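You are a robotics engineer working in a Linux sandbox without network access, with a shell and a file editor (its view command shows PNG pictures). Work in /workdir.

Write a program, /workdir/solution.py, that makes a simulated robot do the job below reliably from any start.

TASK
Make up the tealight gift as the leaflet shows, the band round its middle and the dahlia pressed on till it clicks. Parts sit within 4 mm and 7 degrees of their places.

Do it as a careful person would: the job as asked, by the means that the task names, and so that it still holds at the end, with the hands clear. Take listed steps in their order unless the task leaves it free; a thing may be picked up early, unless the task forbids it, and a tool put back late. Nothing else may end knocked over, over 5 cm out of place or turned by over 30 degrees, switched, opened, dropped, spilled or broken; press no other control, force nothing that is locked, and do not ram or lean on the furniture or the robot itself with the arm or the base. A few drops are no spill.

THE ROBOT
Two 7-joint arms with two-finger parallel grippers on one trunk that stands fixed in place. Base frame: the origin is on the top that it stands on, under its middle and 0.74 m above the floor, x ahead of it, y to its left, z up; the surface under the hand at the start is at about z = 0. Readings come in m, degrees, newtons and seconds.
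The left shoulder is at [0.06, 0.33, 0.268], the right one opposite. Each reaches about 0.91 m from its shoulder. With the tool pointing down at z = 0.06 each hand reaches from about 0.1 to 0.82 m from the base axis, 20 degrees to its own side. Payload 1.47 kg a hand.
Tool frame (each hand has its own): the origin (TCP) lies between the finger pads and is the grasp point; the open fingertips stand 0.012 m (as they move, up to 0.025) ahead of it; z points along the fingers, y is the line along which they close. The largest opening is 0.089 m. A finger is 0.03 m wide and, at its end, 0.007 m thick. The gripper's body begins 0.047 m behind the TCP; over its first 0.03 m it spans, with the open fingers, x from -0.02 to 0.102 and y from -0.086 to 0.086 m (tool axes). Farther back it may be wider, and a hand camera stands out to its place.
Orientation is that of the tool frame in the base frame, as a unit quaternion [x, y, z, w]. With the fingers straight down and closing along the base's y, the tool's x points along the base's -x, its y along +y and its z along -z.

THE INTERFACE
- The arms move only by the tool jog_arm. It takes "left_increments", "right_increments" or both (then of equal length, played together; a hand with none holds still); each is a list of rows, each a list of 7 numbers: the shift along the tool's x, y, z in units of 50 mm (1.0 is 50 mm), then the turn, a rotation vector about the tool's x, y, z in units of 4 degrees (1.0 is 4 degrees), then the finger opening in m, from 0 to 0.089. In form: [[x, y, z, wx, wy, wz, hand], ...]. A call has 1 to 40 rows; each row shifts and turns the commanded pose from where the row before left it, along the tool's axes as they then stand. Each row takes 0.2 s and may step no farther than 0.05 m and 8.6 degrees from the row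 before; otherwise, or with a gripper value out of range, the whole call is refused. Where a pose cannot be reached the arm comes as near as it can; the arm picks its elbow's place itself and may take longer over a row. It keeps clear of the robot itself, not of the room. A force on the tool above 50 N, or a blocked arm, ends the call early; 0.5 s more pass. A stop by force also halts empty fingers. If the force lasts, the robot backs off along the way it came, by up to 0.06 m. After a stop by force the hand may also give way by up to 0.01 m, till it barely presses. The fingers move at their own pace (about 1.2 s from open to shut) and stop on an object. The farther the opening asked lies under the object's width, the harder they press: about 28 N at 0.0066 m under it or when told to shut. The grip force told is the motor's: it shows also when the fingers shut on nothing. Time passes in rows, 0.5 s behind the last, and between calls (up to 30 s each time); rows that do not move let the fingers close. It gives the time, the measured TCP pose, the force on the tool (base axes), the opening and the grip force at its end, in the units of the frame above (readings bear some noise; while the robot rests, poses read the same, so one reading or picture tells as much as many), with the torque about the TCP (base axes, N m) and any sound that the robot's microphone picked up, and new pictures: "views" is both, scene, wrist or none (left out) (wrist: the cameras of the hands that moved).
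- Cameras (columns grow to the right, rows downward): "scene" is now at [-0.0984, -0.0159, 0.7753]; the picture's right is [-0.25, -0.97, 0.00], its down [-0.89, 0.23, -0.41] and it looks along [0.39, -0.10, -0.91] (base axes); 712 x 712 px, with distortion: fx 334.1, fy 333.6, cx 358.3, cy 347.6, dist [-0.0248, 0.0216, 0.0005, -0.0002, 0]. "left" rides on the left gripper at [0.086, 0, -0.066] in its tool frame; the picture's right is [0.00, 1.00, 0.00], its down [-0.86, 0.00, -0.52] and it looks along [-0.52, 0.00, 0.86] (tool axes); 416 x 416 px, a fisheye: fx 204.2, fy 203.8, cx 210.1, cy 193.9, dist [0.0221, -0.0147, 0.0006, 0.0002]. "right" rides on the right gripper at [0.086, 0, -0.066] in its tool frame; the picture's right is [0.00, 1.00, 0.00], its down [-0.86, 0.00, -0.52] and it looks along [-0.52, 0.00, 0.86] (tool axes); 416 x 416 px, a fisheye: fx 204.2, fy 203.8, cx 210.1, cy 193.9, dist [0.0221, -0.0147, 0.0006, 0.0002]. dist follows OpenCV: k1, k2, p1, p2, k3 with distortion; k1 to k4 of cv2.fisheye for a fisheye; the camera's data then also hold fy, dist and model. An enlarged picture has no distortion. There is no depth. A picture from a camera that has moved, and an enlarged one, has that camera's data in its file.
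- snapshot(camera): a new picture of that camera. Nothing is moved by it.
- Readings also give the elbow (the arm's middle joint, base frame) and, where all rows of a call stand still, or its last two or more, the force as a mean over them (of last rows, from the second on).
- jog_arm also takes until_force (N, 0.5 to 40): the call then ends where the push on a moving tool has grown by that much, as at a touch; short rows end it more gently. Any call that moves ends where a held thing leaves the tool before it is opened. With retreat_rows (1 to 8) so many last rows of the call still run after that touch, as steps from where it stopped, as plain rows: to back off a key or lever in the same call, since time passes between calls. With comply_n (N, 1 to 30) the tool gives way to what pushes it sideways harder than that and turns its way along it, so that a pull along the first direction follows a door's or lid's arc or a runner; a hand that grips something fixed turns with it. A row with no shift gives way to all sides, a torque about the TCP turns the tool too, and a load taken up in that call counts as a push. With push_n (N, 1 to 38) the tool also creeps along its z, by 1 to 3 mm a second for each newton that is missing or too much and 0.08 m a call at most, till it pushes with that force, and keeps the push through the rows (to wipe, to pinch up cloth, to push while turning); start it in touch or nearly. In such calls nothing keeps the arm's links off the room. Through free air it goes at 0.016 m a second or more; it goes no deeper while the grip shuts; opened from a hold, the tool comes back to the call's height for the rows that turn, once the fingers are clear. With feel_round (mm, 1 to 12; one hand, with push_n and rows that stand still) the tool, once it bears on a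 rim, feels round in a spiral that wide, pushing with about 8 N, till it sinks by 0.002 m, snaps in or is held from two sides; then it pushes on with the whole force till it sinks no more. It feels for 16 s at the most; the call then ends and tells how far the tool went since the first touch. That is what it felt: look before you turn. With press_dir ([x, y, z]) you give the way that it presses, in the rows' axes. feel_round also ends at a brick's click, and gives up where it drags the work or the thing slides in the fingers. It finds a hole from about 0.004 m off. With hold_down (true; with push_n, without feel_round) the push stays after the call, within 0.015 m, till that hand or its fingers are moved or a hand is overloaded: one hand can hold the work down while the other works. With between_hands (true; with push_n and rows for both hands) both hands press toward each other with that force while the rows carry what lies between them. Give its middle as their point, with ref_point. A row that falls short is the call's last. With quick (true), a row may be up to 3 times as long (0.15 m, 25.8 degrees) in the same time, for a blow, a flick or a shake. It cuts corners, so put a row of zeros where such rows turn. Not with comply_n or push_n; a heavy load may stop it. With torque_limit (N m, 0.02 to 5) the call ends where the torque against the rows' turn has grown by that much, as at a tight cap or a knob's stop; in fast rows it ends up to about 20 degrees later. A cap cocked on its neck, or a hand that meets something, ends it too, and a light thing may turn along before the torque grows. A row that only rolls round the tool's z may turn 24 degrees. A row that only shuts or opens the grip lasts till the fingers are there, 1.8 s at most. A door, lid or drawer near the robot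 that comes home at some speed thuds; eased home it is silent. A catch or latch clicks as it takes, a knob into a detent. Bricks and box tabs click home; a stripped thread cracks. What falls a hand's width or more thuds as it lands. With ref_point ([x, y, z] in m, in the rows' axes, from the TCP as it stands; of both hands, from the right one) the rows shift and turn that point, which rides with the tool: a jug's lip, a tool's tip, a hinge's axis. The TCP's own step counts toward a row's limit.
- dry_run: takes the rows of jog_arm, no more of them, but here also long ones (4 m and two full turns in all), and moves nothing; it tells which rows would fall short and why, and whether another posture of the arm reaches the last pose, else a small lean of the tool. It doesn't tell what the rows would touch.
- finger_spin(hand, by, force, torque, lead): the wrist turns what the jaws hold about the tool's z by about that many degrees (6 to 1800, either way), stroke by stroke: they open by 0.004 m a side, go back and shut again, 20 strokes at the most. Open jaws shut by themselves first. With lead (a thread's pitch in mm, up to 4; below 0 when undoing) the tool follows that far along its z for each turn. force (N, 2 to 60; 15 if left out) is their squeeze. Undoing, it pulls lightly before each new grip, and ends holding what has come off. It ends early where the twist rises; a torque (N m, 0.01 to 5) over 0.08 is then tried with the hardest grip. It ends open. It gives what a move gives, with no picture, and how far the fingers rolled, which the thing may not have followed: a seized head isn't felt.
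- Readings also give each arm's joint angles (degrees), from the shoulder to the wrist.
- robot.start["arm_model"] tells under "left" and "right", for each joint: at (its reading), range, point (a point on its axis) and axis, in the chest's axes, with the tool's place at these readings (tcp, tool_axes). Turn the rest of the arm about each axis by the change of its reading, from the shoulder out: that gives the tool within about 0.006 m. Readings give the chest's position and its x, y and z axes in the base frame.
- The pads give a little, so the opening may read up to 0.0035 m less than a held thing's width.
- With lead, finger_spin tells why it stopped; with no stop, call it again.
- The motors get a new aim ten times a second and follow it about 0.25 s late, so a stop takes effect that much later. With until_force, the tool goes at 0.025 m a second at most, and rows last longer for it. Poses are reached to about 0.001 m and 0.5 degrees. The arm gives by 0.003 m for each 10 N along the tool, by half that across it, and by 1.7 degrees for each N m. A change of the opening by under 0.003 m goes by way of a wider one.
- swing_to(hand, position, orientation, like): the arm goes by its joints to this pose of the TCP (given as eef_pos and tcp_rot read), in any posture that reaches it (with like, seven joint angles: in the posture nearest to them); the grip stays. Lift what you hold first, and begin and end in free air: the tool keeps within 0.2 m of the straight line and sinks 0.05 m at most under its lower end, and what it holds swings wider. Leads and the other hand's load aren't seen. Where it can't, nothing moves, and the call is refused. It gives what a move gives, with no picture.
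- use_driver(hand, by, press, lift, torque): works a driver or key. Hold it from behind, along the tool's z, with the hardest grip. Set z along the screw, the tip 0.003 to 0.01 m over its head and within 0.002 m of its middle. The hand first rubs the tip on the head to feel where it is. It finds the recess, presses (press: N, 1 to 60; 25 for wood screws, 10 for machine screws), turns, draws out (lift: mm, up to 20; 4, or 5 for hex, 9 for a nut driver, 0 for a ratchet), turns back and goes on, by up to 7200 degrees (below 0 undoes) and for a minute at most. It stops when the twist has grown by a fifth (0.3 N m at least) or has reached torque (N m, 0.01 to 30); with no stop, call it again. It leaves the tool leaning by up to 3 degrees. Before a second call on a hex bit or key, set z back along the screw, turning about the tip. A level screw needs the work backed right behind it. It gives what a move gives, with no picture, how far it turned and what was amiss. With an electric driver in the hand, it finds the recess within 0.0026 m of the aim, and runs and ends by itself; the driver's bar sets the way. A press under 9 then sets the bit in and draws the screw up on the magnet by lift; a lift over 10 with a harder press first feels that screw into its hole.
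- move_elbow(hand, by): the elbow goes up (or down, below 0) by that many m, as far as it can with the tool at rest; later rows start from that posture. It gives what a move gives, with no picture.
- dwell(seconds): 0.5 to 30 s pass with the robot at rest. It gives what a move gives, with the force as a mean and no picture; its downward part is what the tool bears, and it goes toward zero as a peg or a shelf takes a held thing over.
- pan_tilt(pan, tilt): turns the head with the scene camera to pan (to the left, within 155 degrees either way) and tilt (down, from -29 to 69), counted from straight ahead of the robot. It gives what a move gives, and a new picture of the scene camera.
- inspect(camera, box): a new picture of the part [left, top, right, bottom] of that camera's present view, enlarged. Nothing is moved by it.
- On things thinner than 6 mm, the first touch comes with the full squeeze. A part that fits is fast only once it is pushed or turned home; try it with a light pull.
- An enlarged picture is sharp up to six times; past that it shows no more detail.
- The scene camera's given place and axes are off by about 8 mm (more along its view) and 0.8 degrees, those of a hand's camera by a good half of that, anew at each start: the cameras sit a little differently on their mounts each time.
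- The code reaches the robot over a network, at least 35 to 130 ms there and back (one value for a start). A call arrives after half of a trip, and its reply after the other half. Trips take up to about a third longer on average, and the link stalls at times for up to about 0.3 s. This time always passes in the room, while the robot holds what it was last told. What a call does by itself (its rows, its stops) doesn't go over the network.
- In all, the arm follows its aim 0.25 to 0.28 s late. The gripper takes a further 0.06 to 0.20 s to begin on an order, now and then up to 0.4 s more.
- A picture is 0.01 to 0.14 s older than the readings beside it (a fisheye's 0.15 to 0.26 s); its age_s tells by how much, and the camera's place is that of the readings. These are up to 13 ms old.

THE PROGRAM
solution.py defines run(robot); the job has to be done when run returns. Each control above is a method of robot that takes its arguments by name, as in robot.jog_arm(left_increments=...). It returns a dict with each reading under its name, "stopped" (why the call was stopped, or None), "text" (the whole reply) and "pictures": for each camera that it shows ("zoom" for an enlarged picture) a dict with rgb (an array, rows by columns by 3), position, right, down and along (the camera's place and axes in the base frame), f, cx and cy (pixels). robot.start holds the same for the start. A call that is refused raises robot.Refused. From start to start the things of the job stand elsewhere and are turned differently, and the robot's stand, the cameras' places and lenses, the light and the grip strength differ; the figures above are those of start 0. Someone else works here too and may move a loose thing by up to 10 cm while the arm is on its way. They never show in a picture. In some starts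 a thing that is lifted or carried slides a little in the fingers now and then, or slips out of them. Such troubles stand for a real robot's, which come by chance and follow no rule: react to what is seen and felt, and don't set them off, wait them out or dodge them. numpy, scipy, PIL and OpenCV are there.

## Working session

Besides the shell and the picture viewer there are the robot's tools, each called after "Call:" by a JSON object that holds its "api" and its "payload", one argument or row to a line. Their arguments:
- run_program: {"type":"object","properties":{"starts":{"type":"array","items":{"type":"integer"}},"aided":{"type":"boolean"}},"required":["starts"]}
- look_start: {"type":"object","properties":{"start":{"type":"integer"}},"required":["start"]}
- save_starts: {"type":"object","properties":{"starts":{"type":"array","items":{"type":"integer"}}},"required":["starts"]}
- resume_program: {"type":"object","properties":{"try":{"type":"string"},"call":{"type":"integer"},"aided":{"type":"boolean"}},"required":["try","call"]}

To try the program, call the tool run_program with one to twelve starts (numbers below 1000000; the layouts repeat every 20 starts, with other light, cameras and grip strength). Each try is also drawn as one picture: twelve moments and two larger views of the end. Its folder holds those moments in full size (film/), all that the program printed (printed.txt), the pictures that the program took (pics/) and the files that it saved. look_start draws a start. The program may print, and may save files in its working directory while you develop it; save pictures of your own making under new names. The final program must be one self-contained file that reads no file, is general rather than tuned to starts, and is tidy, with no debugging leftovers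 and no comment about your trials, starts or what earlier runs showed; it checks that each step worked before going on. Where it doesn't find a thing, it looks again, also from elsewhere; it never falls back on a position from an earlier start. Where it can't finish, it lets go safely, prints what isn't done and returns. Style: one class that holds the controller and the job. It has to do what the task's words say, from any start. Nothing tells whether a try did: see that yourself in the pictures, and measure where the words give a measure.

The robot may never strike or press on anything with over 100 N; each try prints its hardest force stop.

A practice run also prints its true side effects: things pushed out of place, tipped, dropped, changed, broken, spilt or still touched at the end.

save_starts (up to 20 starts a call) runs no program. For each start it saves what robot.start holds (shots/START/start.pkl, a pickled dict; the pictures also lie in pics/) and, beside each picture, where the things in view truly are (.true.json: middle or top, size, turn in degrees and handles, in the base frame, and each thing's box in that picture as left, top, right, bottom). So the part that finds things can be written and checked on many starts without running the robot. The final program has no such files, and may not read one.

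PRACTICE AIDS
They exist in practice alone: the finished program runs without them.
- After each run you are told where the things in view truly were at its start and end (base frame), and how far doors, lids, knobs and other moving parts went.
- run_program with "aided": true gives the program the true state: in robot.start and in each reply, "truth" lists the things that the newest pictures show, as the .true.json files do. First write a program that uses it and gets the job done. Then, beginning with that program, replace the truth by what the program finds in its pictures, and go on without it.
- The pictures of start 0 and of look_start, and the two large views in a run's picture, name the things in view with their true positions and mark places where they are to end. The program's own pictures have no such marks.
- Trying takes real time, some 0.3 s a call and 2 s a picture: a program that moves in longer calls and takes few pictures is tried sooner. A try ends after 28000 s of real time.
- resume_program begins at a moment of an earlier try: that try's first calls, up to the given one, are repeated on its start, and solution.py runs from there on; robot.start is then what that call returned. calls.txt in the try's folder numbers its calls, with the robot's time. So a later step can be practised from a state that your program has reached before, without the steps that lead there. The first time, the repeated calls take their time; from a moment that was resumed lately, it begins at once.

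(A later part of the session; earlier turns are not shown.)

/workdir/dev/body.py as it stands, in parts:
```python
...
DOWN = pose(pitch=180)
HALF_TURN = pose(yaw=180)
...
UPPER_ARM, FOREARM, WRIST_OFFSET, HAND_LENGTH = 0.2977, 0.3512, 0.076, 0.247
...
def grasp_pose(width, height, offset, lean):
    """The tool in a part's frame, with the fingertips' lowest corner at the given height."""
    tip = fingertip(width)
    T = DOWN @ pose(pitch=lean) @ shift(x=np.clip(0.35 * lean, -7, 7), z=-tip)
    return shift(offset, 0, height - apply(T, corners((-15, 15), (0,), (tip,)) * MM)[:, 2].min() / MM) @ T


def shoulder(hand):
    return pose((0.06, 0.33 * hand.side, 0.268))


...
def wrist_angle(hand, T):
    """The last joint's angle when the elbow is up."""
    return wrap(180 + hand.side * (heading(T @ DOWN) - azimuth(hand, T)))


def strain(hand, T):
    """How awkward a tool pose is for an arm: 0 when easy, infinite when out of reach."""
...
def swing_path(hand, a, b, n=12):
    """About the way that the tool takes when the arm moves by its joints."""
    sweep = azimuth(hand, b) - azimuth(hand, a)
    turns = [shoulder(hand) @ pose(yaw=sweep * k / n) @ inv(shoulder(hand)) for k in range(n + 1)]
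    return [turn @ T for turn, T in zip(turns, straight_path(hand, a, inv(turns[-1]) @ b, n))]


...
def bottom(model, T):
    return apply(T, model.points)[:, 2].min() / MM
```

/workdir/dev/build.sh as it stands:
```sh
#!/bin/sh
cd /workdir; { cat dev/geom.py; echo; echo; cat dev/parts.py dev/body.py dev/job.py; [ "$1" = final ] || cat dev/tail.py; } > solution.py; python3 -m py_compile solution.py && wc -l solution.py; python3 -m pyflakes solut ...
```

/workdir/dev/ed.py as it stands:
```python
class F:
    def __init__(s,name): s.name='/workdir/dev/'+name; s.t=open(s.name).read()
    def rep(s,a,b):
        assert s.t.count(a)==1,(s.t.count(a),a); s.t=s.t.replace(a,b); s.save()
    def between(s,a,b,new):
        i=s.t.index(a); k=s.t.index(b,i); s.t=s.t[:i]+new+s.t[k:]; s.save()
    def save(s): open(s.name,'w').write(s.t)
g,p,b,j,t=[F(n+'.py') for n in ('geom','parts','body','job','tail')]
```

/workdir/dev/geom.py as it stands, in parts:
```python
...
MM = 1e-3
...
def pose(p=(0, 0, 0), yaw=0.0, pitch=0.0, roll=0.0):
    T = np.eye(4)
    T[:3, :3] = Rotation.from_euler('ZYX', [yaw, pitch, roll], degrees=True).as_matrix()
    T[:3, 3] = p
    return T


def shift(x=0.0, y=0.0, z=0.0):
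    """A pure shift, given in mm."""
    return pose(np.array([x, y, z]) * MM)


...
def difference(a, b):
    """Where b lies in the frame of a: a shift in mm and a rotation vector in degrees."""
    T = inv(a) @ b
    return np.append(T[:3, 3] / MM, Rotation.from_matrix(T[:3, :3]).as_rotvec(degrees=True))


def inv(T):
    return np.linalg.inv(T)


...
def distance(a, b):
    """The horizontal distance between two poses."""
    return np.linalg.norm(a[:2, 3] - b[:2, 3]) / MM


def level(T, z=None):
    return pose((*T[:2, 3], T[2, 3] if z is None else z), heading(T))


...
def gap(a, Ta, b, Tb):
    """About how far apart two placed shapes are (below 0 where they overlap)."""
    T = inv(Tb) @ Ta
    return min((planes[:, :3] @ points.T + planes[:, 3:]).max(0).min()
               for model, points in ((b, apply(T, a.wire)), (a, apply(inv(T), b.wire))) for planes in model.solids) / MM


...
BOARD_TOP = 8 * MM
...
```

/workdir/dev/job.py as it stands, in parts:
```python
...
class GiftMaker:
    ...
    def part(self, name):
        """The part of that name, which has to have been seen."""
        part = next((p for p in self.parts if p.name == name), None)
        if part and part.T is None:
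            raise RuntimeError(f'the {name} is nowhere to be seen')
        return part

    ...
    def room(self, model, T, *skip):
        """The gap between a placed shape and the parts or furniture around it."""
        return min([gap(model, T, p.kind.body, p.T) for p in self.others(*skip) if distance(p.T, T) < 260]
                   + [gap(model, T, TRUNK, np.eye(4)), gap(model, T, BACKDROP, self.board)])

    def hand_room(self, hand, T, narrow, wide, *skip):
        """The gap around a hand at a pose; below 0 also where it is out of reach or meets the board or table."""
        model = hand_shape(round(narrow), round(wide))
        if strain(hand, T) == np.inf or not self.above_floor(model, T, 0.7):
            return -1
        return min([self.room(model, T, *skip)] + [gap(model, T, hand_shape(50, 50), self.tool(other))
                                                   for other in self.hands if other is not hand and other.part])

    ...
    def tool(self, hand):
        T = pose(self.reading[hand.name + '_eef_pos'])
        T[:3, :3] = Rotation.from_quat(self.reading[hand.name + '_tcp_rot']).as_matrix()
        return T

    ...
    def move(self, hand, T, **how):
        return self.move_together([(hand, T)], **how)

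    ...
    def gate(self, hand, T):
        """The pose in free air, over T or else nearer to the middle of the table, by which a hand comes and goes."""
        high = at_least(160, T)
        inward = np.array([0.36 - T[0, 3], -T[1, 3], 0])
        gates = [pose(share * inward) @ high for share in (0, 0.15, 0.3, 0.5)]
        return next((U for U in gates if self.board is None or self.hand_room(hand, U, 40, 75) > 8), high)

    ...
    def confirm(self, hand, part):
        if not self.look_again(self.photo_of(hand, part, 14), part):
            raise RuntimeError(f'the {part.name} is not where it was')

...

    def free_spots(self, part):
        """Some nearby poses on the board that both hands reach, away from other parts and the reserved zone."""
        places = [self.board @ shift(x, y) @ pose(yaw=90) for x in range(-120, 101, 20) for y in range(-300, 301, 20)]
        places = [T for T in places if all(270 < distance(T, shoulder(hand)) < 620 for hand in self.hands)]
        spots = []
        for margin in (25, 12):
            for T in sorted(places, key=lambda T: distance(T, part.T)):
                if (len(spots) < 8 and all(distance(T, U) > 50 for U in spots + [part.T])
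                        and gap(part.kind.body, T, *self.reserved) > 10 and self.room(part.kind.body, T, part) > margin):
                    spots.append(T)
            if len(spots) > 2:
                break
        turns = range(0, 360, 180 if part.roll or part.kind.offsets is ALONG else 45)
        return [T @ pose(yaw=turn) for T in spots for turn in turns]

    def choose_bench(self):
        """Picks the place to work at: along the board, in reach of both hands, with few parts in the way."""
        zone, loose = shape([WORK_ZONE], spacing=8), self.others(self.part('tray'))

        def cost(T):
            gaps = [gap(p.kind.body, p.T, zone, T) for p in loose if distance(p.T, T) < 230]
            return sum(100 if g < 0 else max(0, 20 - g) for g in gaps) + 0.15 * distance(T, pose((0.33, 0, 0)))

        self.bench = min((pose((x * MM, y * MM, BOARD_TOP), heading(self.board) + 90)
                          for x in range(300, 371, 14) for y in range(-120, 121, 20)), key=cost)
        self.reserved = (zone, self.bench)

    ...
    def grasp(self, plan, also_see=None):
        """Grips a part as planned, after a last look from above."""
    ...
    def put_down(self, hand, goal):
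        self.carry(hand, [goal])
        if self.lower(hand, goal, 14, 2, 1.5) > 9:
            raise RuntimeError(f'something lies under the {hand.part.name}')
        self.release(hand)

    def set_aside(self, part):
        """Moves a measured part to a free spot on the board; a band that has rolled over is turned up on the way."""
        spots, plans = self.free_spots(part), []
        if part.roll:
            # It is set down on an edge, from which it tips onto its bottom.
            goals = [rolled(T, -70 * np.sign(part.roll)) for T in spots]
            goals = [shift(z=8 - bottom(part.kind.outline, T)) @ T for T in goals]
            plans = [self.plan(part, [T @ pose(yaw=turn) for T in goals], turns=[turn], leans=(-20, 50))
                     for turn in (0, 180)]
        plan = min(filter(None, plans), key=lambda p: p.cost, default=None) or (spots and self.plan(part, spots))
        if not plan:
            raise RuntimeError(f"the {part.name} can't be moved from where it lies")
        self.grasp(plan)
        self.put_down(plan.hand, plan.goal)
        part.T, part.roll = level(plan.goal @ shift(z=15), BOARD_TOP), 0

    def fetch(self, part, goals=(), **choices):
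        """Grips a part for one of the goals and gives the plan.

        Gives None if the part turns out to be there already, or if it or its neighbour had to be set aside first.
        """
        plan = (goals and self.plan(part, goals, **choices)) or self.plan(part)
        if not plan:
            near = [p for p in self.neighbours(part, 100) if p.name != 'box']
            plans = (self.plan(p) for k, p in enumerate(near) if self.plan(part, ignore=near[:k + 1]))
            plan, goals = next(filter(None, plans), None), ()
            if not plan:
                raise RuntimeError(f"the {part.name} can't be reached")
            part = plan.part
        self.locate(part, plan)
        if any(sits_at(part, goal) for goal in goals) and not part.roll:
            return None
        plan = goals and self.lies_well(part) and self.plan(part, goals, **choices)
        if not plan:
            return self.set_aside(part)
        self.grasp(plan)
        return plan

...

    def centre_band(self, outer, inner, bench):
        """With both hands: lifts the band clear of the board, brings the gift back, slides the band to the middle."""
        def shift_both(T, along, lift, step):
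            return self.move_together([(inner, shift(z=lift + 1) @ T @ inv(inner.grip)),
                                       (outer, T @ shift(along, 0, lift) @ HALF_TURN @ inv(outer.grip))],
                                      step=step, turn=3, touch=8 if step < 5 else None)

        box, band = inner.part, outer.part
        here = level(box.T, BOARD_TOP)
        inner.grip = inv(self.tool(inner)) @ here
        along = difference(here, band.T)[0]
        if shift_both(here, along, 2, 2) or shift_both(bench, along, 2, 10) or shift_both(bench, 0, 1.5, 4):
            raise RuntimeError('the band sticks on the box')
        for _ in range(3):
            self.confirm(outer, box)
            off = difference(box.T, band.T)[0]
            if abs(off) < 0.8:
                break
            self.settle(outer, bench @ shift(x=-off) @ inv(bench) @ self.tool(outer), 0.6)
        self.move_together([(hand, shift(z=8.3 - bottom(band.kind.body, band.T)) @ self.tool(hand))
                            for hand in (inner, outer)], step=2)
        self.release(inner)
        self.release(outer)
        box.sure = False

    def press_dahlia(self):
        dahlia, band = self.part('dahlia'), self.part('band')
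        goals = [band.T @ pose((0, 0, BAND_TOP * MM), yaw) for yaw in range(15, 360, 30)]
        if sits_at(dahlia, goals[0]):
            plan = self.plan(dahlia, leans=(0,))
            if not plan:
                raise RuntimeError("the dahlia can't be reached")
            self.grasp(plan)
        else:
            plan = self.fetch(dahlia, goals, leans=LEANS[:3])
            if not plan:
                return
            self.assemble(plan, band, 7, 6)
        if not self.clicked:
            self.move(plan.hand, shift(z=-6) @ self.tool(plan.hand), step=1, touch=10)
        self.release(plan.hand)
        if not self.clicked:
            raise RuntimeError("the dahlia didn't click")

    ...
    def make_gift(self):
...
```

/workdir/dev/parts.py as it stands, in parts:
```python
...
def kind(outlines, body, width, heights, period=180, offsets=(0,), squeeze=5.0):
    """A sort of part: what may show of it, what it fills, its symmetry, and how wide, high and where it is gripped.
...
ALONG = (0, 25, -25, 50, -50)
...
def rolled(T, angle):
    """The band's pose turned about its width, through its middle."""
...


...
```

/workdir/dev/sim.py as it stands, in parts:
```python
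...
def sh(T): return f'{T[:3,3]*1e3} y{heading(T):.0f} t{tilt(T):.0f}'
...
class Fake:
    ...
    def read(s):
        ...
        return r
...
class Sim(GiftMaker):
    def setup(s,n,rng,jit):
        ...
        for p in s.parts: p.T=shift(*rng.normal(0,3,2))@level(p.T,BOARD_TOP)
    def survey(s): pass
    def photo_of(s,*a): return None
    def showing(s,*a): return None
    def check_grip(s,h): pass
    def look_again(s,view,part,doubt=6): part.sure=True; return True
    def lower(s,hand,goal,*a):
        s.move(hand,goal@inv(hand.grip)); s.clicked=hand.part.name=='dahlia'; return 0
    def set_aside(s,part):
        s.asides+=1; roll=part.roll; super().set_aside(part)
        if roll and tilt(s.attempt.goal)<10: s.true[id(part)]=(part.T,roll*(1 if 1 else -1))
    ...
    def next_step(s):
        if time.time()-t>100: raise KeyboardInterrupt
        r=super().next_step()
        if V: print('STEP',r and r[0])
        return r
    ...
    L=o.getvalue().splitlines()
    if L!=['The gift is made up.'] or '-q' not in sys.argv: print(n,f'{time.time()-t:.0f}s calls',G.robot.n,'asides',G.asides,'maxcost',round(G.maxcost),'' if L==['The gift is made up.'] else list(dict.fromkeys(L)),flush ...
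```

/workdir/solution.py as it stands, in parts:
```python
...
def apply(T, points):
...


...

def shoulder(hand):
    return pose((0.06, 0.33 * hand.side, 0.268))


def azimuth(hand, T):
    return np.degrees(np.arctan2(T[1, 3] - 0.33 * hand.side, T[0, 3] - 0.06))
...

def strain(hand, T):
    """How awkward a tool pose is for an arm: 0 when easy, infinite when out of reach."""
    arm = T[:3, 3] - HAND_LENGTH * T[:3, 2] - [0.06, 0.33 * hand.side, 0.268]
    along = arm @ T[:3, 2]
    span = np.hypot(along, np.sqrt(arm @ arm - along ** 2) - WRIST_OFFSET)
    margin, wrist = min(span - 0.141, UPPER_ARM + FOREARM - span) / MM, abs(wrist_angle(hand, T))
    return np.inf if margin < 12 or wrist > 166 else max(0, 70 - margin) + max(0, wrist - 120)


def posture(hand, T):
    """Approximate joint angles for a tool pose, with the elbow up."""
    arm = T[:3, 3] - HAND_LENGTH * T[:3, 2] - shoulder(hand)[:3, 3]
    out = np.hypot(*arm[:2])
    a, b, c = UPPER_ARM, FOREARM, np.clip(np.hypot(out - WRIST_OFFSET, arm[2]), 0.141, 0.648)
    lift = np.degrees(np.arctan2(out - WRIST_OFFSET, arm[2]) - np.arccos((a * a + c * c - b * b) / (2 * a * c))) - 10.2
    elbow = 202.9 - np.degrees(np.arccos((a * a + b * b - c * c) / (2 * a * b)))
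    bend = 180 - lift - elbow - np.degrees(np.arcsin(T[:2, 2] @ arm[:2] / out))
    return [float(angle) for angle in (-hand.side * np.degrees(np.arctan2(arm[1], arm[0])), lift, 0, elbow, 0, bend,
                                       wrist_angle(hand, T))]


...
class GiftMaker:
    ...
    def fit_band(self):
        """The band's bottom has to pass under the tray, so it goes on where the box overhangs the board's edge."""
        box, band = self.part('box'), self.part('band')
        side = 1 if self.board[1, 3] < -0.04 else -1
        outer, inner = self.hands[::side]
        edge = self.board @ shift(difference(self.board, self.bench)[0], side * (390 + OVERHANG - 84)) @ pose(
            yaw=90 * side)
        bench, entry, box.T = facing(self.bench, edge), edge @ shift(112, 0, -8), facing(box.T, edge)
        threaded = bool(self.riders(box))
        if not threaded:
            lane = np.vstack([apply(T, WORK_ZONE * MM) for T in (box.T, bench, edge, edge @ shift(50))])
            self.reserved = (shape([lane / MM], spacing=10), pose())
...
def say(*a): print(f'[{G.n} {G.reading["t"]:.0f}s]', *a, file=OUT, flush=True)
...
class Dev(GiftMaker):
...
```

```bash
cd /workdir; cat > /tmp/e.py <<'EOF'
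exec(open('/workdir/dev/ed.py').read())
j.between('    def centre_band(self', '    def press_dahlia', '''    def centre_band(self, outer, inner, bench):
        """Pushes the box through the held band to its middle, then lifts the two back to the bench together."""
        box, band = inner.part, outer.part
        for _ in range(4):
            off = difference(box.T, band.T)[0]
            if abs(off) < 1:
                break
            if self.move(inner, pose(off * MM * level(box.T)[:3, 0]) @ self.tool(inner), step=4, touch=8):
                raise RuntimeError('the band sticks on the box')
            self.confirm(outer, box)
            self.look_again(self.photo_of(outer, band, 10), band)
        grips = [(inner, inner.grip), (outer, outer.grip @ inv(band.T) @ box.T)]

        def lift_to(T, **how):
            return self.move_together([(hand, T @ inv(grip)) for hand, grip in grips], turn=3, **how)

        if lift_to(shift(z=7) @ level(box.T, BOARD_TOP), step=2, touch=8):
            raise RuntimeError('the band catches on the board')
        lift_to(shift(z=7) @ bench, step=10)
        lift_to(shift(z=1) @ bench, step=1.2, touch=3)
        self.release(inner)
        self.release(outer)
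        box.sure = band.sure = False

''')
j.between('    def free_spots(self', '    def choose_bench', '''    def free_spots(self, part):
        """Yields lists of nearby poses on the board, away from other parts and the reserved zone, the best first."""
        places = sorted((self.board @ shift(x, y) @ pose(yaw=90) for x in range(-120, 121, 20)
                         for y in range(-300, 301, 20)), key=lambda T: distance(T, part.T))
        turns = range(0, 360, 180 if part.roll or part.kind.offsets is ALONG else 45)
        for margin, hands in ((25, all), (12, all), (12, any), (6, any)):
            spots = []
            for T in places:
                if (len(spots) < 8 and hands(270 < distance(T, shoulder(hand)) < 620 for hand in self.hands)
                        and all(distance(T, U) > 50 for U in spots + [part.T])
                        and gap(part.kind.body, T, *self.reserved) > 10
                        and self.room(part.kind.body, T, part) > margin):
                    spots.append(T)
            if len(spots) > (2 if margin > 12 else 0):
                yield [T @ pose(yaw=turn) for T in spots for turn in turns]

''')
j.between('    def set_aside(self', '    def fetch(self', '''    def plan_righting(self, part, spots):
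        """Plans to set a band that has rolled over down on an edge, from which it tips onto its bottom."""
        goals = [rolled(T, -70 * np.sign(part.roll)) for T in spots]
        goals = [shift(z=8 - bottom(part.kind.outline, T)) @ T for T in goals]
        plans = [self.plan(part, [T @ pose(yaw=turn) for T in goals], turns=[turn], leans=(-20, 50))
                 for turn in (0, 180)]
        return min((plan for plan in plans if plan and plan.cost < 150), key=lambda plan: plan.cost, default=None)

    def set_aside(self, part):
        """Moves a measured part to a free spot on the board, and turns it up on the way if need be."""
        for spots in self.free_spots(part):
            plan = (part.roll and self.plan_righting(part, spots)) or self.plan(part, spots)
            if plan:
                self.grasp(plan)
                self.put_down(plan.hand, plan.goal)
                part.T, part.roll = level(plan.goal @ shift(z=15), BOARD_TOP), 0
                return
        raise RuntimeError(f"the {part.name} can't be moved from where it lies")

''')
s=F('sim.py')
s.rep("        r=super().next_step()\n","        r=super().next_step()\n")
s.rep("    def survey(s): pass\n","""    def survey(s): pass
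    def release(s,hand,*a):
        if hand.part and hand.part.name=='box': s.reach=getattr(s,'reach',[])
        return super().release(hand,*a)
    def move_together(s,goals,**k):
        for h,T in goals:
            if h.part and h.part.name=='box': s.worst=max(getattr(s,'worst',0),strain(h,T))
        return super().move_together(goals,**k)
""")
s.rep("'maxcost',round(G.maxcost),","'maxcost',round(G.maxcost),'strain',np.round(getattr(G,'worst',0)),'board y',round(G.board[1,3]*1e3),")
EOF
python3 /tmp/e.py; python3 dev/sim.py 0 9 > /tmp/a.txt & python3 dev/sim.py 10 19 > /tmp/b.txt; wait; cat /tmp/a.txt /tmp/b.txt
```

```text
0 3s calls 165 asides 0 maxcost 89 strain 35.0 board y -100 
1 3s calls 156 asides 0 maxcost 71 strain 37.0 board y -133 
2 4s calls 178 asides 1 maxcost 66 strain 35.0 board y -86 
3 4s calls 163 asides 0 maxcost 83 strain 38.0 board y -64 
4 5s calls 191 asides 2 maxcost 81 strain 31.0 board y -100 
5 4s calls 168 asides 0 maxcost 71 strain 39.0 board y 64 
6 4s calls 180 asides 1 maxcost 80 strain 40.0 board y 11 
7 3s calls 179 asides 1 maxcost 102 strain 39.0 board y -67 
8 7s calls 208 asides 3 maxcost 169 strain 33.0 board y 50 
9 3s calls 184 asides 2 maxcost 66 strain 74.0 board y -31 
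10 4s calls 172 asides 1 maxcost 61 strain 37.0 board y -50 
11 5s calls 187 asides 2 maxcost 70 strain 74.0 board y -34 
12 4s calls 161 asides 0 maxcost 72 strain 31.0 board y -101 
13 4s calls 185 asides 2 maxcost 66 strain 71.0 board y -28 
14 4s calls 162 asides 0 maxcost 80 strain 36.0 board y -78 
15 6s calls 204 asides 3 maxcost 81 strain 44.0 board y 0 
16 5s calls 179 asides 1 maxcost 76 strain 33.0 board y -63 
17 4s calls 206 asides 4 maxcost 179 strain 40.0 board y 0 ['Trouble with the band: the right hand has no clear way.', 'The gift is made up.']
18 3s calls 162 asides 0 maxcost 101 strain 38.0 board y -50 
19 4s calls 173 asides 1 maxcost 81 strain 39.0 board y -49 
```

```bash
cd /workdir; python3 dev/sim.py 17 17 -v | grep -A9 -B3 Trouble | cut -c1-140; cat > /tmp/d2.py <<'EOF'
import sys
src=open('/workdir/dev/sim.py').read().split("import io,contextlib")[0]
exec(src)
G=Sim(Fake())
def parts(hand,T):
    arm = T[:3, 3] - HAND_LENGTH * T[:3, 2] - [0.06, 0.33 * hand.side, 0.268]
    along = arm @ T[:3, 2]
    span = np.hypot(along, np.sqrt(arm @ arm - along ** 2) - WRIST_OFFSET)
    return round((span-0.141)*1e3), round((UPPER_ARM+FOREARM-span)*1e3), round(wrist_angle(hand,T))
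for x in (0.30,0.37):
  for by in (-130,-60,-40,-20,0,20,60):
    row=[]
    for side in (1,-1):
        outer,inner=G.hands[::side]
        end=pose((x,by*MM+side*0.412,0.008),90*side)
        row.append((parts(inner,end@grasp_pose(50,7,-71.5,-16)),parts(outer,end@HALF_TURN@grasp_pose(54.6,6,-3,-16))))
    print(x,by,row)
EOF
python3 /tmp/d2.py
```

```text
  plan band [161.2  91.8   8. ] y165 t0 2 0.2s r c59 o73 lean10 off0 j7 -89 -> [ 300. -455.    0.] y-90 t0
  plan band [168.  89.   0.] y165 t0 16 0.2s r c99 o73 lean50 off12 j7 92 -> [301.  167.9  20.2] y-90 t70
  plan band [168.  89.   0.] y165 t0 16 0.1s NONE
Trouble with the band: the right hand has no clear way.
STEP the band
  plan band [168.  89.   0.] y165 t0 2 0.2s r c74 o73 lean10 off0 j7 -90 -> [ 300. -455.    0.] y-90 t0
  plan band [168.  89.   0.] y165 t0 16 0.2s r c179 o73 lean50 off12 j7 92 -> [301.  167.9  20.2] y-90 t70
  plan band [168.  89.   0.] y165 t0 16 0.1s NONE
  plan band [168.  89.   0.] y165 t0 16 0.1s r c28 o73 lean0 off-0 j7 -89 -> [241.  80.   8.] y-90 t0
STEP the band
  plan band [241.  80.   8.] y-90 t0 2 0.1s r c46 o73 lean10 off0 j7 -24 -> [ 300. -455.    0.] y-90 t0
  plan band [241.  80.   8.] y-90 t0 16 0.0s r c92 o73 lean50 off12 j7 -24 -> [281.  107.9  20.2] y-90 t70
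  plan band [241.  80.   8.] y-90 t0 16 0.1s NONE
0.3 -130 [((315, 193, 156), (25, 483, 100)), ((556, -48, 163), (157, 351, 48))]
0.3 -60 [((378, 130, 159), (42, 466, 84)), ((489, 19, 162), (107, 401, 59))]
0.3 -40 [((396, 112, 159), (50, 458, 79)), ((471, 37, 161), (94, 414, 62))]
0.3 -20 [((415, 93, 160), (59, 449, 75)), ((452, 56, 161), (81, 427, 66))]
0.3 0 [((433, 75, 160), (70, 438, 70)), ((433, 75, 160), (70, 438, 70))]
0.3 20 [((452, 56, 161), (81, 427, 66)), ((415, 93, 160), (59, 449, 75))]
0.3 60 [((489, 19, 162), (107, 401, 59)), ((378, 130, 159), (42, 466, 84))]
0.37 -130 [((349, 158, 150), (94, 414, 98)), ((580, -72, 159), (205, 303, 55))]
0.37 -60 [((409, 99, 153), (108, 400, 85)), ((516, -8, 157), (161, 347, 65))]
0.37 -40 [((427, 81, 154), (114, 394, 82)), ((498, 10, 156), (150, 358, 68))]
0.37 -20 [((444, 64, 154), (122, 386, 78)), ((480, 28, 156), (140, 368, 71))]
0.37 0 [((462, 46, 155), (130, 378, 75)), ((462, 46, 155), (130, 378, 75))]
0.37 20 [((480, 28, 156), (140, 368, 71)), ((444, 64, 154), (122, 386, 78))]
0.37 60 [((516, -8, 157), (161, 347, 65)), ((409, 99, 153), (108, 400, 85))]
```

```bash
cd /workdir; cat > /tmp/d3.py <<'EOF'
import sys
src=open('/workdir/dev/sim.py').read().split("import io,contextlib")[0]
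exec(src)
t=time.time()
class S2(Sim):
    def go(s,hand,T):
        try: return super().go(hand,T)
        except RuntimeError:
            here=s.tool(hand); gate=s.gate(hand,T); print('here',sh(here@DOWN),'gate',sh(gate@DOWN), gate[:3,2], s.hand_room(hand,gate,40,75))
            for x, y, z in (gate[:3, 3], (0.33, np.clip(T[1, 3], -0.15, 0.15), 0.32), (0.36, 0.25 * hand.side, 0.32)):
                way = [here, pose((x, y, z) - gate[:3, 3]) @ gate, gate][:2 + (z != gate[2, 3])]
                for a,b in zip(way,way[1:]): print([(round(s.hand_room(hand,U,40,75)),round(wrist_angle(hand,U))) for U in swing_path(hand,a,b)])
                print()
            raise KeyboardInterrupt
G=S2(Fake()); G.setup(17,np.random.default_rng(17),0)
try: G.make_gift()
except KeyboardInterrupt: pass
EOF
python3 /tmp/d3.py
```

```text
here [161.5  91.7 160. ] y-15 t10 gate [186.6  78.4 160. ] y165 t50 [ 0.7 -0.2 -0.6] 17.37616620709341
[(42, -89), (28, -74), (24, -59), (32, -44), (38, -30), (40, -15), (31, 0), (17, 14), (-24, 29), (-41, 44), (-47, 58), (-14, 73), (17, 88)]

[(42, -89), (35, -75), (33, -62), (43, -48), (49, -35), (66, -21), (68, -8), (77, 5), (48, 19), (27, 32), (30, 46), (39, 59), (-1, 72)]
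[(-1, 72), (-6, 74), (-9, 75), (-12, 76), (-13, 78), (-9, 79), (-5, 80), (-1, 81), (4, 83), (9, 84), (14, 85), (18, 86), (17, 88)]

[(42, -89), (44, -79), (79, -69), (104, -59), (108, -49), (95, -39), (82, -29), (50, -19), (22, -10), (5, 0), (-18, 10), (-26, 20), (-20, 30)]
[(-20, 30), (0, 35), (17, 40), (42, 44), (56, 49), (43, 54), (23, 59), (11, 64), (-2, 68), (-4, 73), (4, 78), (19, 83), (17, 88)]
```

```bash
cd /workdir; cat > /tmp/e.py <<'EOF'
exec(open('/workdir/dev/ed.py').read())
b.between('def strain(hand, T):','def posture','''def strain(hand, T):
    """How awkward a tool pose is for an arm: 0 when easy, infinite when out of reach or behind the head's pole."""
    base = shoulder(hand)[:3, 3]
    arm = T[:3, 3] - HAND_LENGTH * T[:3, 2] - base
    along = arm @ T[:3, 2]
    span = np.hypot(along, np.sqrt(arm @ arm - along ** 2) - WRIST_OFFSET)
    pole = np.linalg.norm(base[:2] + arm[:2] * np.clip(-(base[:2] @ arm[:2]) / (arm[:2] @ arm[:2]), 0, 1))
    margin = min(span - 0.141, UPPER_ARM + FOREARM - span, 2 * (pole - 0.07)) / MM
    wrist = abs(wrist_angle(hand, T))
    return np.inf if margin < 12 or wrist > 166 else max(0, 70 - margin) + max(0, wrist - 120)


''')
b.rep('''def shoulder(hand):
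    return pose((0.06, 0.33 * hand.side, 0.268))
''','''def shoulder(hand):
    T = np.eye(4)
    T[:3, 3] = 0.06, 0.33 * hand.side, 0.268
    return T
''')
j.rep("side = 1 if self.board[1, 3] < -0.04 else -1","side = 1 if self.board[1, 3] < 0 else -1")
EOF
python3 /tmp/e.py; python3 dev/sim.py 0 9 > /tmp/a.txt & python3 dev/sim.py 10 19 > /tmp/b.txt; wait; cat /tmp/a.txt /tmp/b.txt
cat > dev/x_creep.py <<'EOF'
def truth(tag):
    L = G.robot.r.snapshot(camera='scene').get('truth') or []
    L = L['things'] if isinstance(L, dict) else L
    tray = [t for t in L if 'tray' in t['name']] or [t for t in L if 'lid' in t['name']]
    if tray:
        T = pose(tray[0]['centre'], tray[0]['yaw'])
        rel = lambda t: (apply(inv(T), t['centre']) * 1e3).round().astype(int).tolist()
        say('TRUTH', tag, tray[0]['name'][-4:], np.array(tray[0]['centre']) * 1e3, tray[0]['yaw'], tray[0]['tilt'], 'lights', sorted([rel(t)[0] for t in L if 'light' in t['name']]), [(t['name'][-4:], rel(t), t['tilt']) for t in L if t['name'][-4:] in ('band', ' lid')], [G.reading[h + '_ft_force'] for h in ('left', 'right')])
_order = Dev.order
def order(self, control, **k):
    try: return _order(self, control, **k)
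    finally:
        if self.inside in ('move_together',) and sum(bool(h.part) for h in self.hands) == 2 and abs(difference(self.part('box').T, self.part('band').T)[0]) < 75 or getattr(self, 'was', 0):
            self.was = sum(bool(h.part) for h in self.hands) > 0
            truth('')
Dev.order = order
EOF
dev/build.sh; cat dev/x_creep.py >> solution.py
```

```text
0 4s calls 165 asides 0 maxcost 89 strain 35.0 board y -100 
1 4s calls 156 asides 0 maxcost 71 strain 37.0 board y -133 
2 4s calls 178 asides 1 maxcost 66 strain 35.0 board y -86 
3 4s calls 163 asides 0 maxcost 83 strain 38.0 board y -64 
4 6s calls 191 asides 2 maxcost 81 strain 31.0 board y -100 
5 4s calls 168 asides 0 maxcost 71 strain 39.0 board y 64 
6 5s calls 180 asides 1 maxcost 80 strain 40.0 board y 11 
7 5s calls 179 asides 1 maxcost 102 strain 39.0 board y -67 
8 9s calls 208 asides 3 maxcost 169 strain 33.0 board y 50 
9 5s calls 173 asides 1 maxcost 66 strain 37.0 board y -31 
10 6s calls 172 asides 1 maxcost 61 strain 37.0 board y -50 
11 4s calls 175 asides 1 maxcost 87 strain 38.0 board y -34 
12 4s calls 161 asides 0 maxcost 72 strain 31.0 board y -101 
13 5s calls 170 asides 1 maxcost 138 strain 37.0 board y -28 
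14 3s calls 162 asides 0 maxcost 80 strain 36.0 board y -78 
15 5s calls 204 asides 3 maxcost 81 strain 44.0 board y 0 
16 6s calls 179 asides 1 maxcost 76 strain 33.0 board y -63 
17 5s calls 201 asides 3 maxcost 77 strain 40.0 board y 0 
18 5s calls 162 asides 0 maxcost 101 strain 38.0 board y -50 
19 6s calls 173 asides 1 maxcost 81 strain 39.0 board y -49 
1559 solution.py
```

Call:
{"api": "run_program", "payload": {
  "starts": [21,26,35],
  "aided": true
}}

```text
start 21: the program ran to its end; ended at 2250 s after 1516 calls; force stops 0; side effects: none; picture: runs/029_start21/film.png
truly, at the start (base frame, m): slim card tray middle [0.21, -0.175, 0.018], turned 102.0 degrees; peach tealight middle [0.313, -0.233, 0.017], turned -46.0 degrees; ivory tealight middle [0.415, 0.143, 0.017], turned -4.0 degrees; ivory tealight middle [0.362, 0.226, 0.017], turned 55.0 degrees; peach tealight middle [0.419, 0.078, 0.017], turned -97.0 degrees; slim flowered lid middle [0.431, -0.046, 0.016], turned -44.0 degrees; ribbon band middle [0.311, -0.164, 0.023], turned 121.0 degrees; paper dahlia middle [0.392, -0.293, 0.016], turned -180.0 degrees; leaflet middle [0.633, -0.121, 0.133], turned -91.0 degrees; black project board middle [0.346, -0.133, 0.004], turned -91.0 degrees
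truly, at the end (base frame, m): slim card tray middle [0.299, 0.0, 0.018], turned 89.0 degrees; peach tealight middle [0.3, -0.06, 0.019], turned -33.0 degrees; ivory tealight middle [0.299, -0.022, 0.019], turned -29.0 degrees; ivory tealight middle [0.363, 0.226, 0.017], turned 55.0 degrees; peach tealight middle [0.3, 0.058, 0.019], turned -98.0 degrees; slim flowered lid middle [0.433, -0.046, 0.016], turned -44.0 degrees; ribbon band middle [0.311, -0.164, 0.023], turned 121.0 degrees; paper dahlia middle [0.392, -0.293, 0.016], turned -180.0 degrees
Trouble with the tray: the tray slipped out of the fingers.
While letting go: stopped in row 1 (left hand): the held thing left the tool; the commanded pose is now the measured one.
Trouble with the ivory tealights: the ivory slipped out of the fingers.
While letting go: stopped in row 1 (right hand): the held thing left the tool; the commanded pose is now the measured one.
Trouble with the peach tealights: the peach is not where it was.
Trouble with the peach tealights: the peach can't be moved from where it lies.
Trouble with the tray: stopped in row 8 (right hand): the held thing left the tool; the commanded pose is now the measured one.
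While letting go: the tray slipped out of the fingers.
Trouble with the peach tealights: the peach can't be moved from where it lies.
Trouble with the peach tealights: the tray slipped out of the fingers.
Trouble with the tray: the tray is not where it was.
Trouble with the tray: the peach is not where it was.
Trouble with the tray: the tray slipped out of the fingers.
Trouble with the peach tealights: the peach can't be moved from where it lies.
Trouble with the tray: the tray slipped out of the fingers.
Not done: the tray, and whatever follows it on the leaflet.

start 26: the program ran to its end; ended at 668 s after 563 calls; force stops 0; side effects: none; picture: runs/029_start26/film.png
truly, at the start (base frame, m): slim card tray middle [0.461, -0.197, 0.018], turned -67.0 degrees; peach tealight middle [0.25, 0.095, 0.017], turned -134.0 degrees; ivory tealight middle [0.205, 0.208, 0.017], turned 20.0 degrees; ivory tealight middle [0.418, 0.241, 0.017], turned 125.0 degrees; peach tealight middle [0.271, 0.18, 0.017], turned -56.0 degrees; slim flowered lid middle [0.4, 0.028, 0.016], turned -79.0 degrees; ribbon band middle [0.244, 0.0, 0.023], turned 138.0 degrees; paper dahlia middle [0.325, -0.258, 0.016], turned 123.0 degrees; leaflet middle [0.634, 0.0, 0.133], turned -90.0 degrees; black project board middle [0.353, 0.011, 0.004], turned -89.0 degrees
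truly, at the end (base frame, m): slim card tray middle [0.356, -0.12, 0.02], turned -89.0 degrees; peach tealight middle [0.357, -0.179, 0.02], turned -133.0 degrees; ivory tealight middle [0.355, -0.139, 0.02], turned 20.0 degrees; ivory tealight middle [0.356, -0.1, 0.02], turned 125.0 degrees; peach tealight middle [0.356, -0.061, 0.02], turned -71.0 degrees; slim flowered lid middle [0.355, -0.121, 0.023], turned -89.0 degrees; ribbon band middle [0.356, -0.122, 0.023], turned 89.0 degrees; paper dahlia middle [0.356, -0.122, 0.042], turned 120.0 degrees
The gift is made up.

start 35: the program ran to its end; ended at 600 s after 506 calls; force stops 0; side effects: none; picture: runs/029_start35/film.png
truly, at the start (base frame, m): slim card tray middle [0.229, -0.258, 0.018], turned -51.0 degrees; peach tealight middle [0.34, 0.067, 0.017], turned 139.0 degrees; ivory tealight middle [0.367, 0.173, 0.017], turned -38.0 degrees; ivory tealight middle [0.288, 0.354, 0.017], turned -126.0 degrees; peach tealight middle [0.203, 0.138, 0.017], turned -180.0 degrees; slim flowered lid middle [0.379, -0.043, 0.016], turned 12.0 degrees; ribbon band middle [0.212, -0.058, 0.023], turned 29.0 degrees; paper dahlia middle [0.387, -0.315, 0.016], turned -38.0 degrees; black project board middle [0.361, 0.0, 0.004], turned -90.0 degrees; leaflet middle [0.634, 0.0, 0.133], turned -90.0 degrees
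truly, at the end (base frame, m): slim card tray middle [0.328, -0.079, 0.02], turned -90.0 degrees; peach tealight middle [0.327, -0.021, 0.02], turned 140.0 degrees; ivory tealight middle [0.328, -0.06, 0.02], turned -38.0 degrees; ivory tealight middle [0.329, -0.1, 0.02], turned -124.0 degrees; peach tealight middle [0.327, -0.139, 0.02], turned -179.0 degrees; slim flowered lid middle [0.327, -0.079, 0.023], turned 90.0 degrees; ribbon band middle [0.328, -0.08, 0.023], turned 91.0 degrees; paper dahlia middle [0.328, -0.08, 0.042], turned -29.0 degrees
Trouble with the tray: the lid slipped out of the fingers.
The gift is made up.
```

```bash
cd /workdir; grep -v "^\[.*TRUTH" runs/029_start21/log.txt | sed -e 's/  */ /g' | cut -c1-150 | sed -n 1,150p
```

```text
[0 0s] STEP finding the board
[6 6s] board [ 337.6 -148.2 -0.1] y-1.6 t0.7 0.79
[22 32s] mount 5 [-0.6 -1.2 5.2 0.4 0.4 0.8] [0.31, 0.21, 0.17, 0.25, 0.47]
[42 61s] mount 5 [ 4.4 2.4 -9.3 0.1 -0.3 0.1] [0.44, 0.32, 0.28, 0.25, 0.21]
[46 67s] board [ 347. -133.1 8. ] y-0.9 t0.0 0.78
[46 67s] STEP finding the parts
[50 67s] found lid [432. -46. 8.] y134.0 t0.0 0.57
[50 67s] found tray [ 214. -174. 8.] y102.0 t0.0 0.81
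[50 67s] found dahlia [ 394. -294. 8.] y0.0 t0.0 0.63
[50 67s] found band [ 314. -164. 8.] y120.0 t0.0 0.91
[50 67s] found peach [ 314. -232. 8.] y0.0 t0.0 0.84
[50 67s] found peach [420. 78. 8.] y0.0 t0.0 0.82
[50 67s] found ivory [366. 224. 8.] y0.0 t0.0 0.82
[50 67s] found ivory [418. 142. 8.] y0.0 t0.0 0.83
[50 67s] missing [] 2.6s
[50 67s] STEP the tray
[50 67s] bench [300. 0. 8.] y89.1 t0.0
[50 67s] STEP the tray
[50 67s] plan tray 2 0.2s l c26 o64 lean0 off-0 j7 -5 -> [300. 0. 8.] y89.1 t0.0
[57 79s] pose tray 2 [ 209.8 -174.3 8. ] y102.2 t0.0 0.85 moved 4.2
[57 79s] plan tray 2 0.2s l c8 o64 lean0 off-0 j7 -4 -> [300. 0. 8.] y89.1 t0.0
[60 82s] look tray [-0.1 0.4 0. ] 0.86
[65 88s] held tray gap 45.3 7.9N
[66 90s] TROUBLE in order the tray slipped out of the fingers
[67 90s] ! jog_arm ['stopped in row 1 (left hand): the held thing left the tool; the commanded pose is now the measured one'] 1.4 [array([ 63, 24, 11,
[67 91s] TROUBLE in move_together stopped in row 1 (left hand): the held thing left the tool; the commanded pose is now the measured one
[73 95s] found lid [432. -46. 8.] y134.0 t0.0 0.56
[73 95s] found tray [ 214. -174. 8.] y102.0 t0.0 0.81
[73 95s] found dahlia [ 394. -294. 8.] y0.0 t0.0 0.64
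[73 95s] found band [ 314. -164. 8.] y120.0 t0.0 0.91
[73 95s] found peach [ 314. -232. 8.] y0.0 t0.0 0.84
[73 95s] found peach [420. 78. 8.] y0.0 t0.0 0.82
[73 95s] found ivory [366. 224. 8.] y0.0 t0.0 0.82
[73 95s] found ivory [418. 142. 8.] y0.0 t0.0 0.83
[73 95s] missing [] 2.5s
[73 95s] STEP the tray
[73 95s] plan tray 2 0.2s r c48 o64 lean10 off-51 j7 -47 -> [300. 0. 8.] y-90.9 t0.0
[80 107s] pose tray 2 [ 210.7 -174.3 8. ] y101.9 t0.0 0.79 moved 3.3
[80 107s] plan tray 2 0.2s r c44 o64 lean10 off-51 j7 -46 -> [300. 0. 8.] y-90.9 t0.0
[83 110s] look tray [0.2 0.1 0.1] 0.93
[88 116s] held tray gap 45.5 8.1N
[92 123s] lowered [-0.3 0.4 0. 0.3 0.2 -0. ]
[94 126s] STEP the tray
[94 126s] plan tray 2 0.1s r c1 o64 lean0 off-0 j7 -35 -> [300. 0. 8.] y-90.9 t0.0
[100 131s] pose tray 2 [300.4 0.3 9.7] y-90.8 t1.1 0.85 moved 0.0
[100 131s] plan tray 2 0.2s r c0 o64 lean0 off-0 j7 -35 -> [300. 0. 8.] y-90.9 t0.0
[101 131s] look tray [-0.3 -0. 0. ] 0.95
[107 141s] held tray gap 45.2 7.9N
[112 146s] lowered [-0.2 -0.5 1.6 -0.3 0. -0.3]
[114 149s] STEP the tray
[114 149s] plan tray 2 0.1s r c0 o64 lean0 off-0 j7 -35 -> [300. 0. 8.] y-90.9 t0.0
[120 154s] pose tray 2 [299.4 -0.1 9.6] y-91.1 t0.0 0.84 moved 0.2
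[120 154s] STEP the peach tealights
[120 154s] plan peach 2 0.1s l c25 o56 lean0 off-0 j7 -24 -> [298.3 -60. 11.6] y88.9 t0.0
[128 166s] pose peach 2 [ 312.8 -232.9 8. ] y-0.0 t0.0 0.99 moved 1.5
[128 166s] plan peach 2 0.1s l c5 o56 lean0 off-0 j7 -24 -> [298.3 -60. 11.6] y88.9 t0.0
[131 169s] look peach [ 0. 0.2 -0. ] 1.0
[135 174s] held peach gap 38.0 12.1N
[139 179s] grip peach [-0. 0.1 0. -0. -0.5 -0. ] 0.85
[140 179s] look tray [0.3 1. 0.1] 0.68
[146 187s] lowered [-1.4 0.5 -1.7 -0. 0. 0.3]
[150 191s] look tray [ 0.5 -1.4 -0.1] 0.69
[150 191s] look peach [ 0.3 -1.4 -0. ] 0.92
[150 191s] STEP the peach tealights
[150 191s] plan peach 2 0.1s l c9 o56 lean0 off-0 j7 -55 -> [300.1 59.1 11.6] y88.9 t0.0
[157 199s] pose peach 2 [418.7 77.8 8. ] y0.0 t0.0 1.0 moved 1.3
[157 199s] plan peach 2 0.1s l c4 o56 lean0 off-0 j7 -55 -> [300.1 59.1 11.6] y88.9 t0.0
[160 202s] look peach [-0.2 0.2 0. ] 1.0
[164 207s] held peach gap 37.8 13.7N
[168 211s] grip peach [ 0.3 0.1 0. -0. -0.7 -0. ] 0.96
[169 211s] look tray [ 0.4 0.9 -0.1] 0.67
[178 221s] lowered [-0.5 -0.6 -1.6 0.1 0. -0.1]
[182 225s] look tray [-1.9 -0.3 0. ] 0.76
[182 225s] look peach [-0.3 0.2 -0. ] 1.0
[182 225s] look peach [-2.5 -0.7 -0. ] 1.0
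[182 225s] STEP the peach tealights
[182 225s] plan peach 2 0.6s NONE
[182 225s] plan peach 0 11.3s NONE
[182 225s] plan peach 0 0.2s l c0 o56 lean0 off-0 j7 2
[182 225s] plan tray 0 0.1s r c15 o64 lean0 off-0 j7 -35
[191 248s] pose tray 2 [299.4 -0.5 9.6] y-91.1 t0.0 0.87 moved 1.1
[191 248s] plan tray 2 0.3s r c14 o64 lean0 off25 j7 -37 -> [ 386.4 -173.7 8. ] y-90.9 t0.0
[194 252s] look tray [-0.3 0.1 -0. ] 0.98
[197 256s] held tray gap 45.1 8.3N
[201 264s] lowered [ 0.2 0.7 1.9 0.3 0.3 -0.1]
[203 266s] STEP the tray
[203 266s] plan tray 2 0.2s r c14 o64 lean0 off25 j7 -67 -> [300. 0. 8.] y-90.9 t0.0
[209 271s] pose tray 2 [ 387.2 -173.6 8. ] y-91.1 t0.0 0.48 moved 0.8
[212 277s] pose tray 3 [ 387.4 -173.8 10.2] y-91.0 t0.1 0.6 moved 1.1
[212 277s] plan tray 2 0.2s r c16 o64 lean0 off25 j7 -67 -> [300. 0. 8.] y-90.9 t0.0
[215 284s] look tray [-0.1 -0.2 -0. ] 0.69
[221 291s] held tray gap 45.3 8.3N
[226 299s] lowered [ 0.6 1.4 2.2 0.2 -0.2 -0.1]
[228 302s] STEP the tray
[228 302s] plan tray 2 0.1s r c1 o64 lean0 off-0 j7 -35 -> [300. 0. 8.] y-90.9 t0.0
[234 307s] pose tray 2 [301.4 -0.5 10.2] y-91.0 t0.0 0.85 moved 0.1
[234 307s] STEP the ivory tealights
[234 307s] plan ivory 2 0.1s r c12 o56 lean0 off-0 j7 -37 -> [301. -20.8 12.2] y-91.0 t0.0
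[240 314s] pose peach 2 [415.8 143.1 8. ] y-0.0 t0.0 1.0 moved 2.5
[240 314s] plan ivory 2 0.0s r c6 o56 lean0 off-0 j7 -37 -> [301. -20.8 12.2] y-91.0 t0.0
[241 314s] look peach [ 0.2 -0. -0. ] 1.0
[247 322s] held ivory gap 38.0 13.1N
[248 324s] TROUBLE in order the ivory slipped out of the fingers
[249 324s] ! jog_arm ['stopped in row 1 (right hand): the held thing left the tool; the commanded pose is now the measured one'] 1.3 [array([-22, -36,
[249 324s] TROUBLE in move_together stopped in row 1 (right hand): the held thing left the tool; the commanded pose is now the measured one
[255 328s] found lid [432. -46. 8.] y134.0 t0.0 0.56
[255 328s] found tray [304. 0. 8.] y90.0 t0.0 0.66
[255 328s] found dahlia [ 394. -294. 8.] y0.0 t0.0 0.63
[255 328s] found band [ 314. -164. 8.] y120.0 t0.0 0.91
[255 328s] found ivory [366. 224. 8.] y0.0 t0.0 0.82
[255 328s] found ivory [418. 140. 8.] y0.0 t0.0 0.84
[255 328s] missing [] 1.9s
[255 328s] STEP the ivory tealights
[255 328s] plan ivory 2 0.1s l c16 o56 lean0 off-0 j7 -62 -> [301. -20.8 12.2] y89.0 t0.0
[261 337s] pose peach 2 [414.9 141.1 8. ] y-180.0 t0.0 1.0 moved 3.3
[261 337s] plan ivory 2 0.1s l c6 o56 lean0 off-0 j7 -62 -> [301. -20.8 12.2] y89.0 t0.0
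[262 337s] look peach [-0.5 0.3 -0. ] 1.0
[266 343s] held ivory gap 37.7 13.2N
[270 347s] grip peach [ 0.4 0.1 0.2 -0. -0.5 0. ] 0.89
[271 347s] look tray [ 0.6 1.1 -0.3] 0.64
[282 359s] lowered [ 0.8 -0.1 -2.5 -0.1 0. 0.3]
[286 363s] look tray [-0. -1.7 0.4] 0.51
[286 363s] look peach [-0.6 0. 0. ] 1.0
[286 363s] look peach [-0.6 -0.4 0. ] 0.75
[286 363s] look peach [-0.3 -1.1 -0. ] 1.0
[286 363s] STEP the peach tealights
[286 363s] plan peach 2 0.5s NONE
[286 363s] plan peach 0 10.3s NONE
[286 363s] plan peach 0 0.1s l c2 o56 lean0 off-0 j7 2
[286 363s] plan tray 0 0.1s r c15 o64 lean0 off-0 j7 -35
[295 386s] pose tray 2 [301.4 -0.9 10.2] y-91.0 t0.0 0.73 moved 0.7
[295 386s] plan tray 6 0.2s r c6 o64 lean0 off-0 j7 -35 -> [430.9 125.7 8. ] y-90.9 t0.0
[296 386s] look tray [-0.1 0.1 0.1] 0.74
[304 396s] held tray gap 45.1 7.8N
[309 404s] lowered [-0.5 -2. 2.2 -0.1 -0.1 -0.1]
[311 406s] STEP the tray
[311 406s] plan tray 2 0.2s r c6 o64 lean0 off-0 j7 -38 -> [300. 0. 8.] y-90.9 t0.0
[317 412s] pose tray 2 [428.8 126.3 10.3] y-91.2 t1.1 0.7 moved 2.2
[317 412s] plan tray 2 0.2s r c6 o64 lean0 off-0 j7 -38 -> [300. 0. 8.] y-90.9 t0.0
[320 416s] look tray [0. 0.1 0.1] 0.94
[325 424s] held tray gap 45.5 8.5N
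[330 431s] lowered [-0.6 0.2 2.3 -0.1 0. -0.1]
[332 434s] STEP the tray
[332 434s] plan tray 2 0.1s r c0 o64 lean0 off-0 j7 -35 -> [300. 0. 8.] y-90.9 t0.0
[338 439s] pose tray 2 [300.3 0.8 10.3] y-91.0 t0.0 0.72 moved 0.2
[338 439s] STEP the peach tealights
[338 439s] plan peach 2 0.6s NONE
[338 439s] plan peach 0 10.7s NONE
[338 439s] plan peach 0 0.2s r c2 o56 lean0 off-0 j7 -1
[338 439s] plan tray 0 0.1s r c2 o64 lean0 off-0 j7 -35
```

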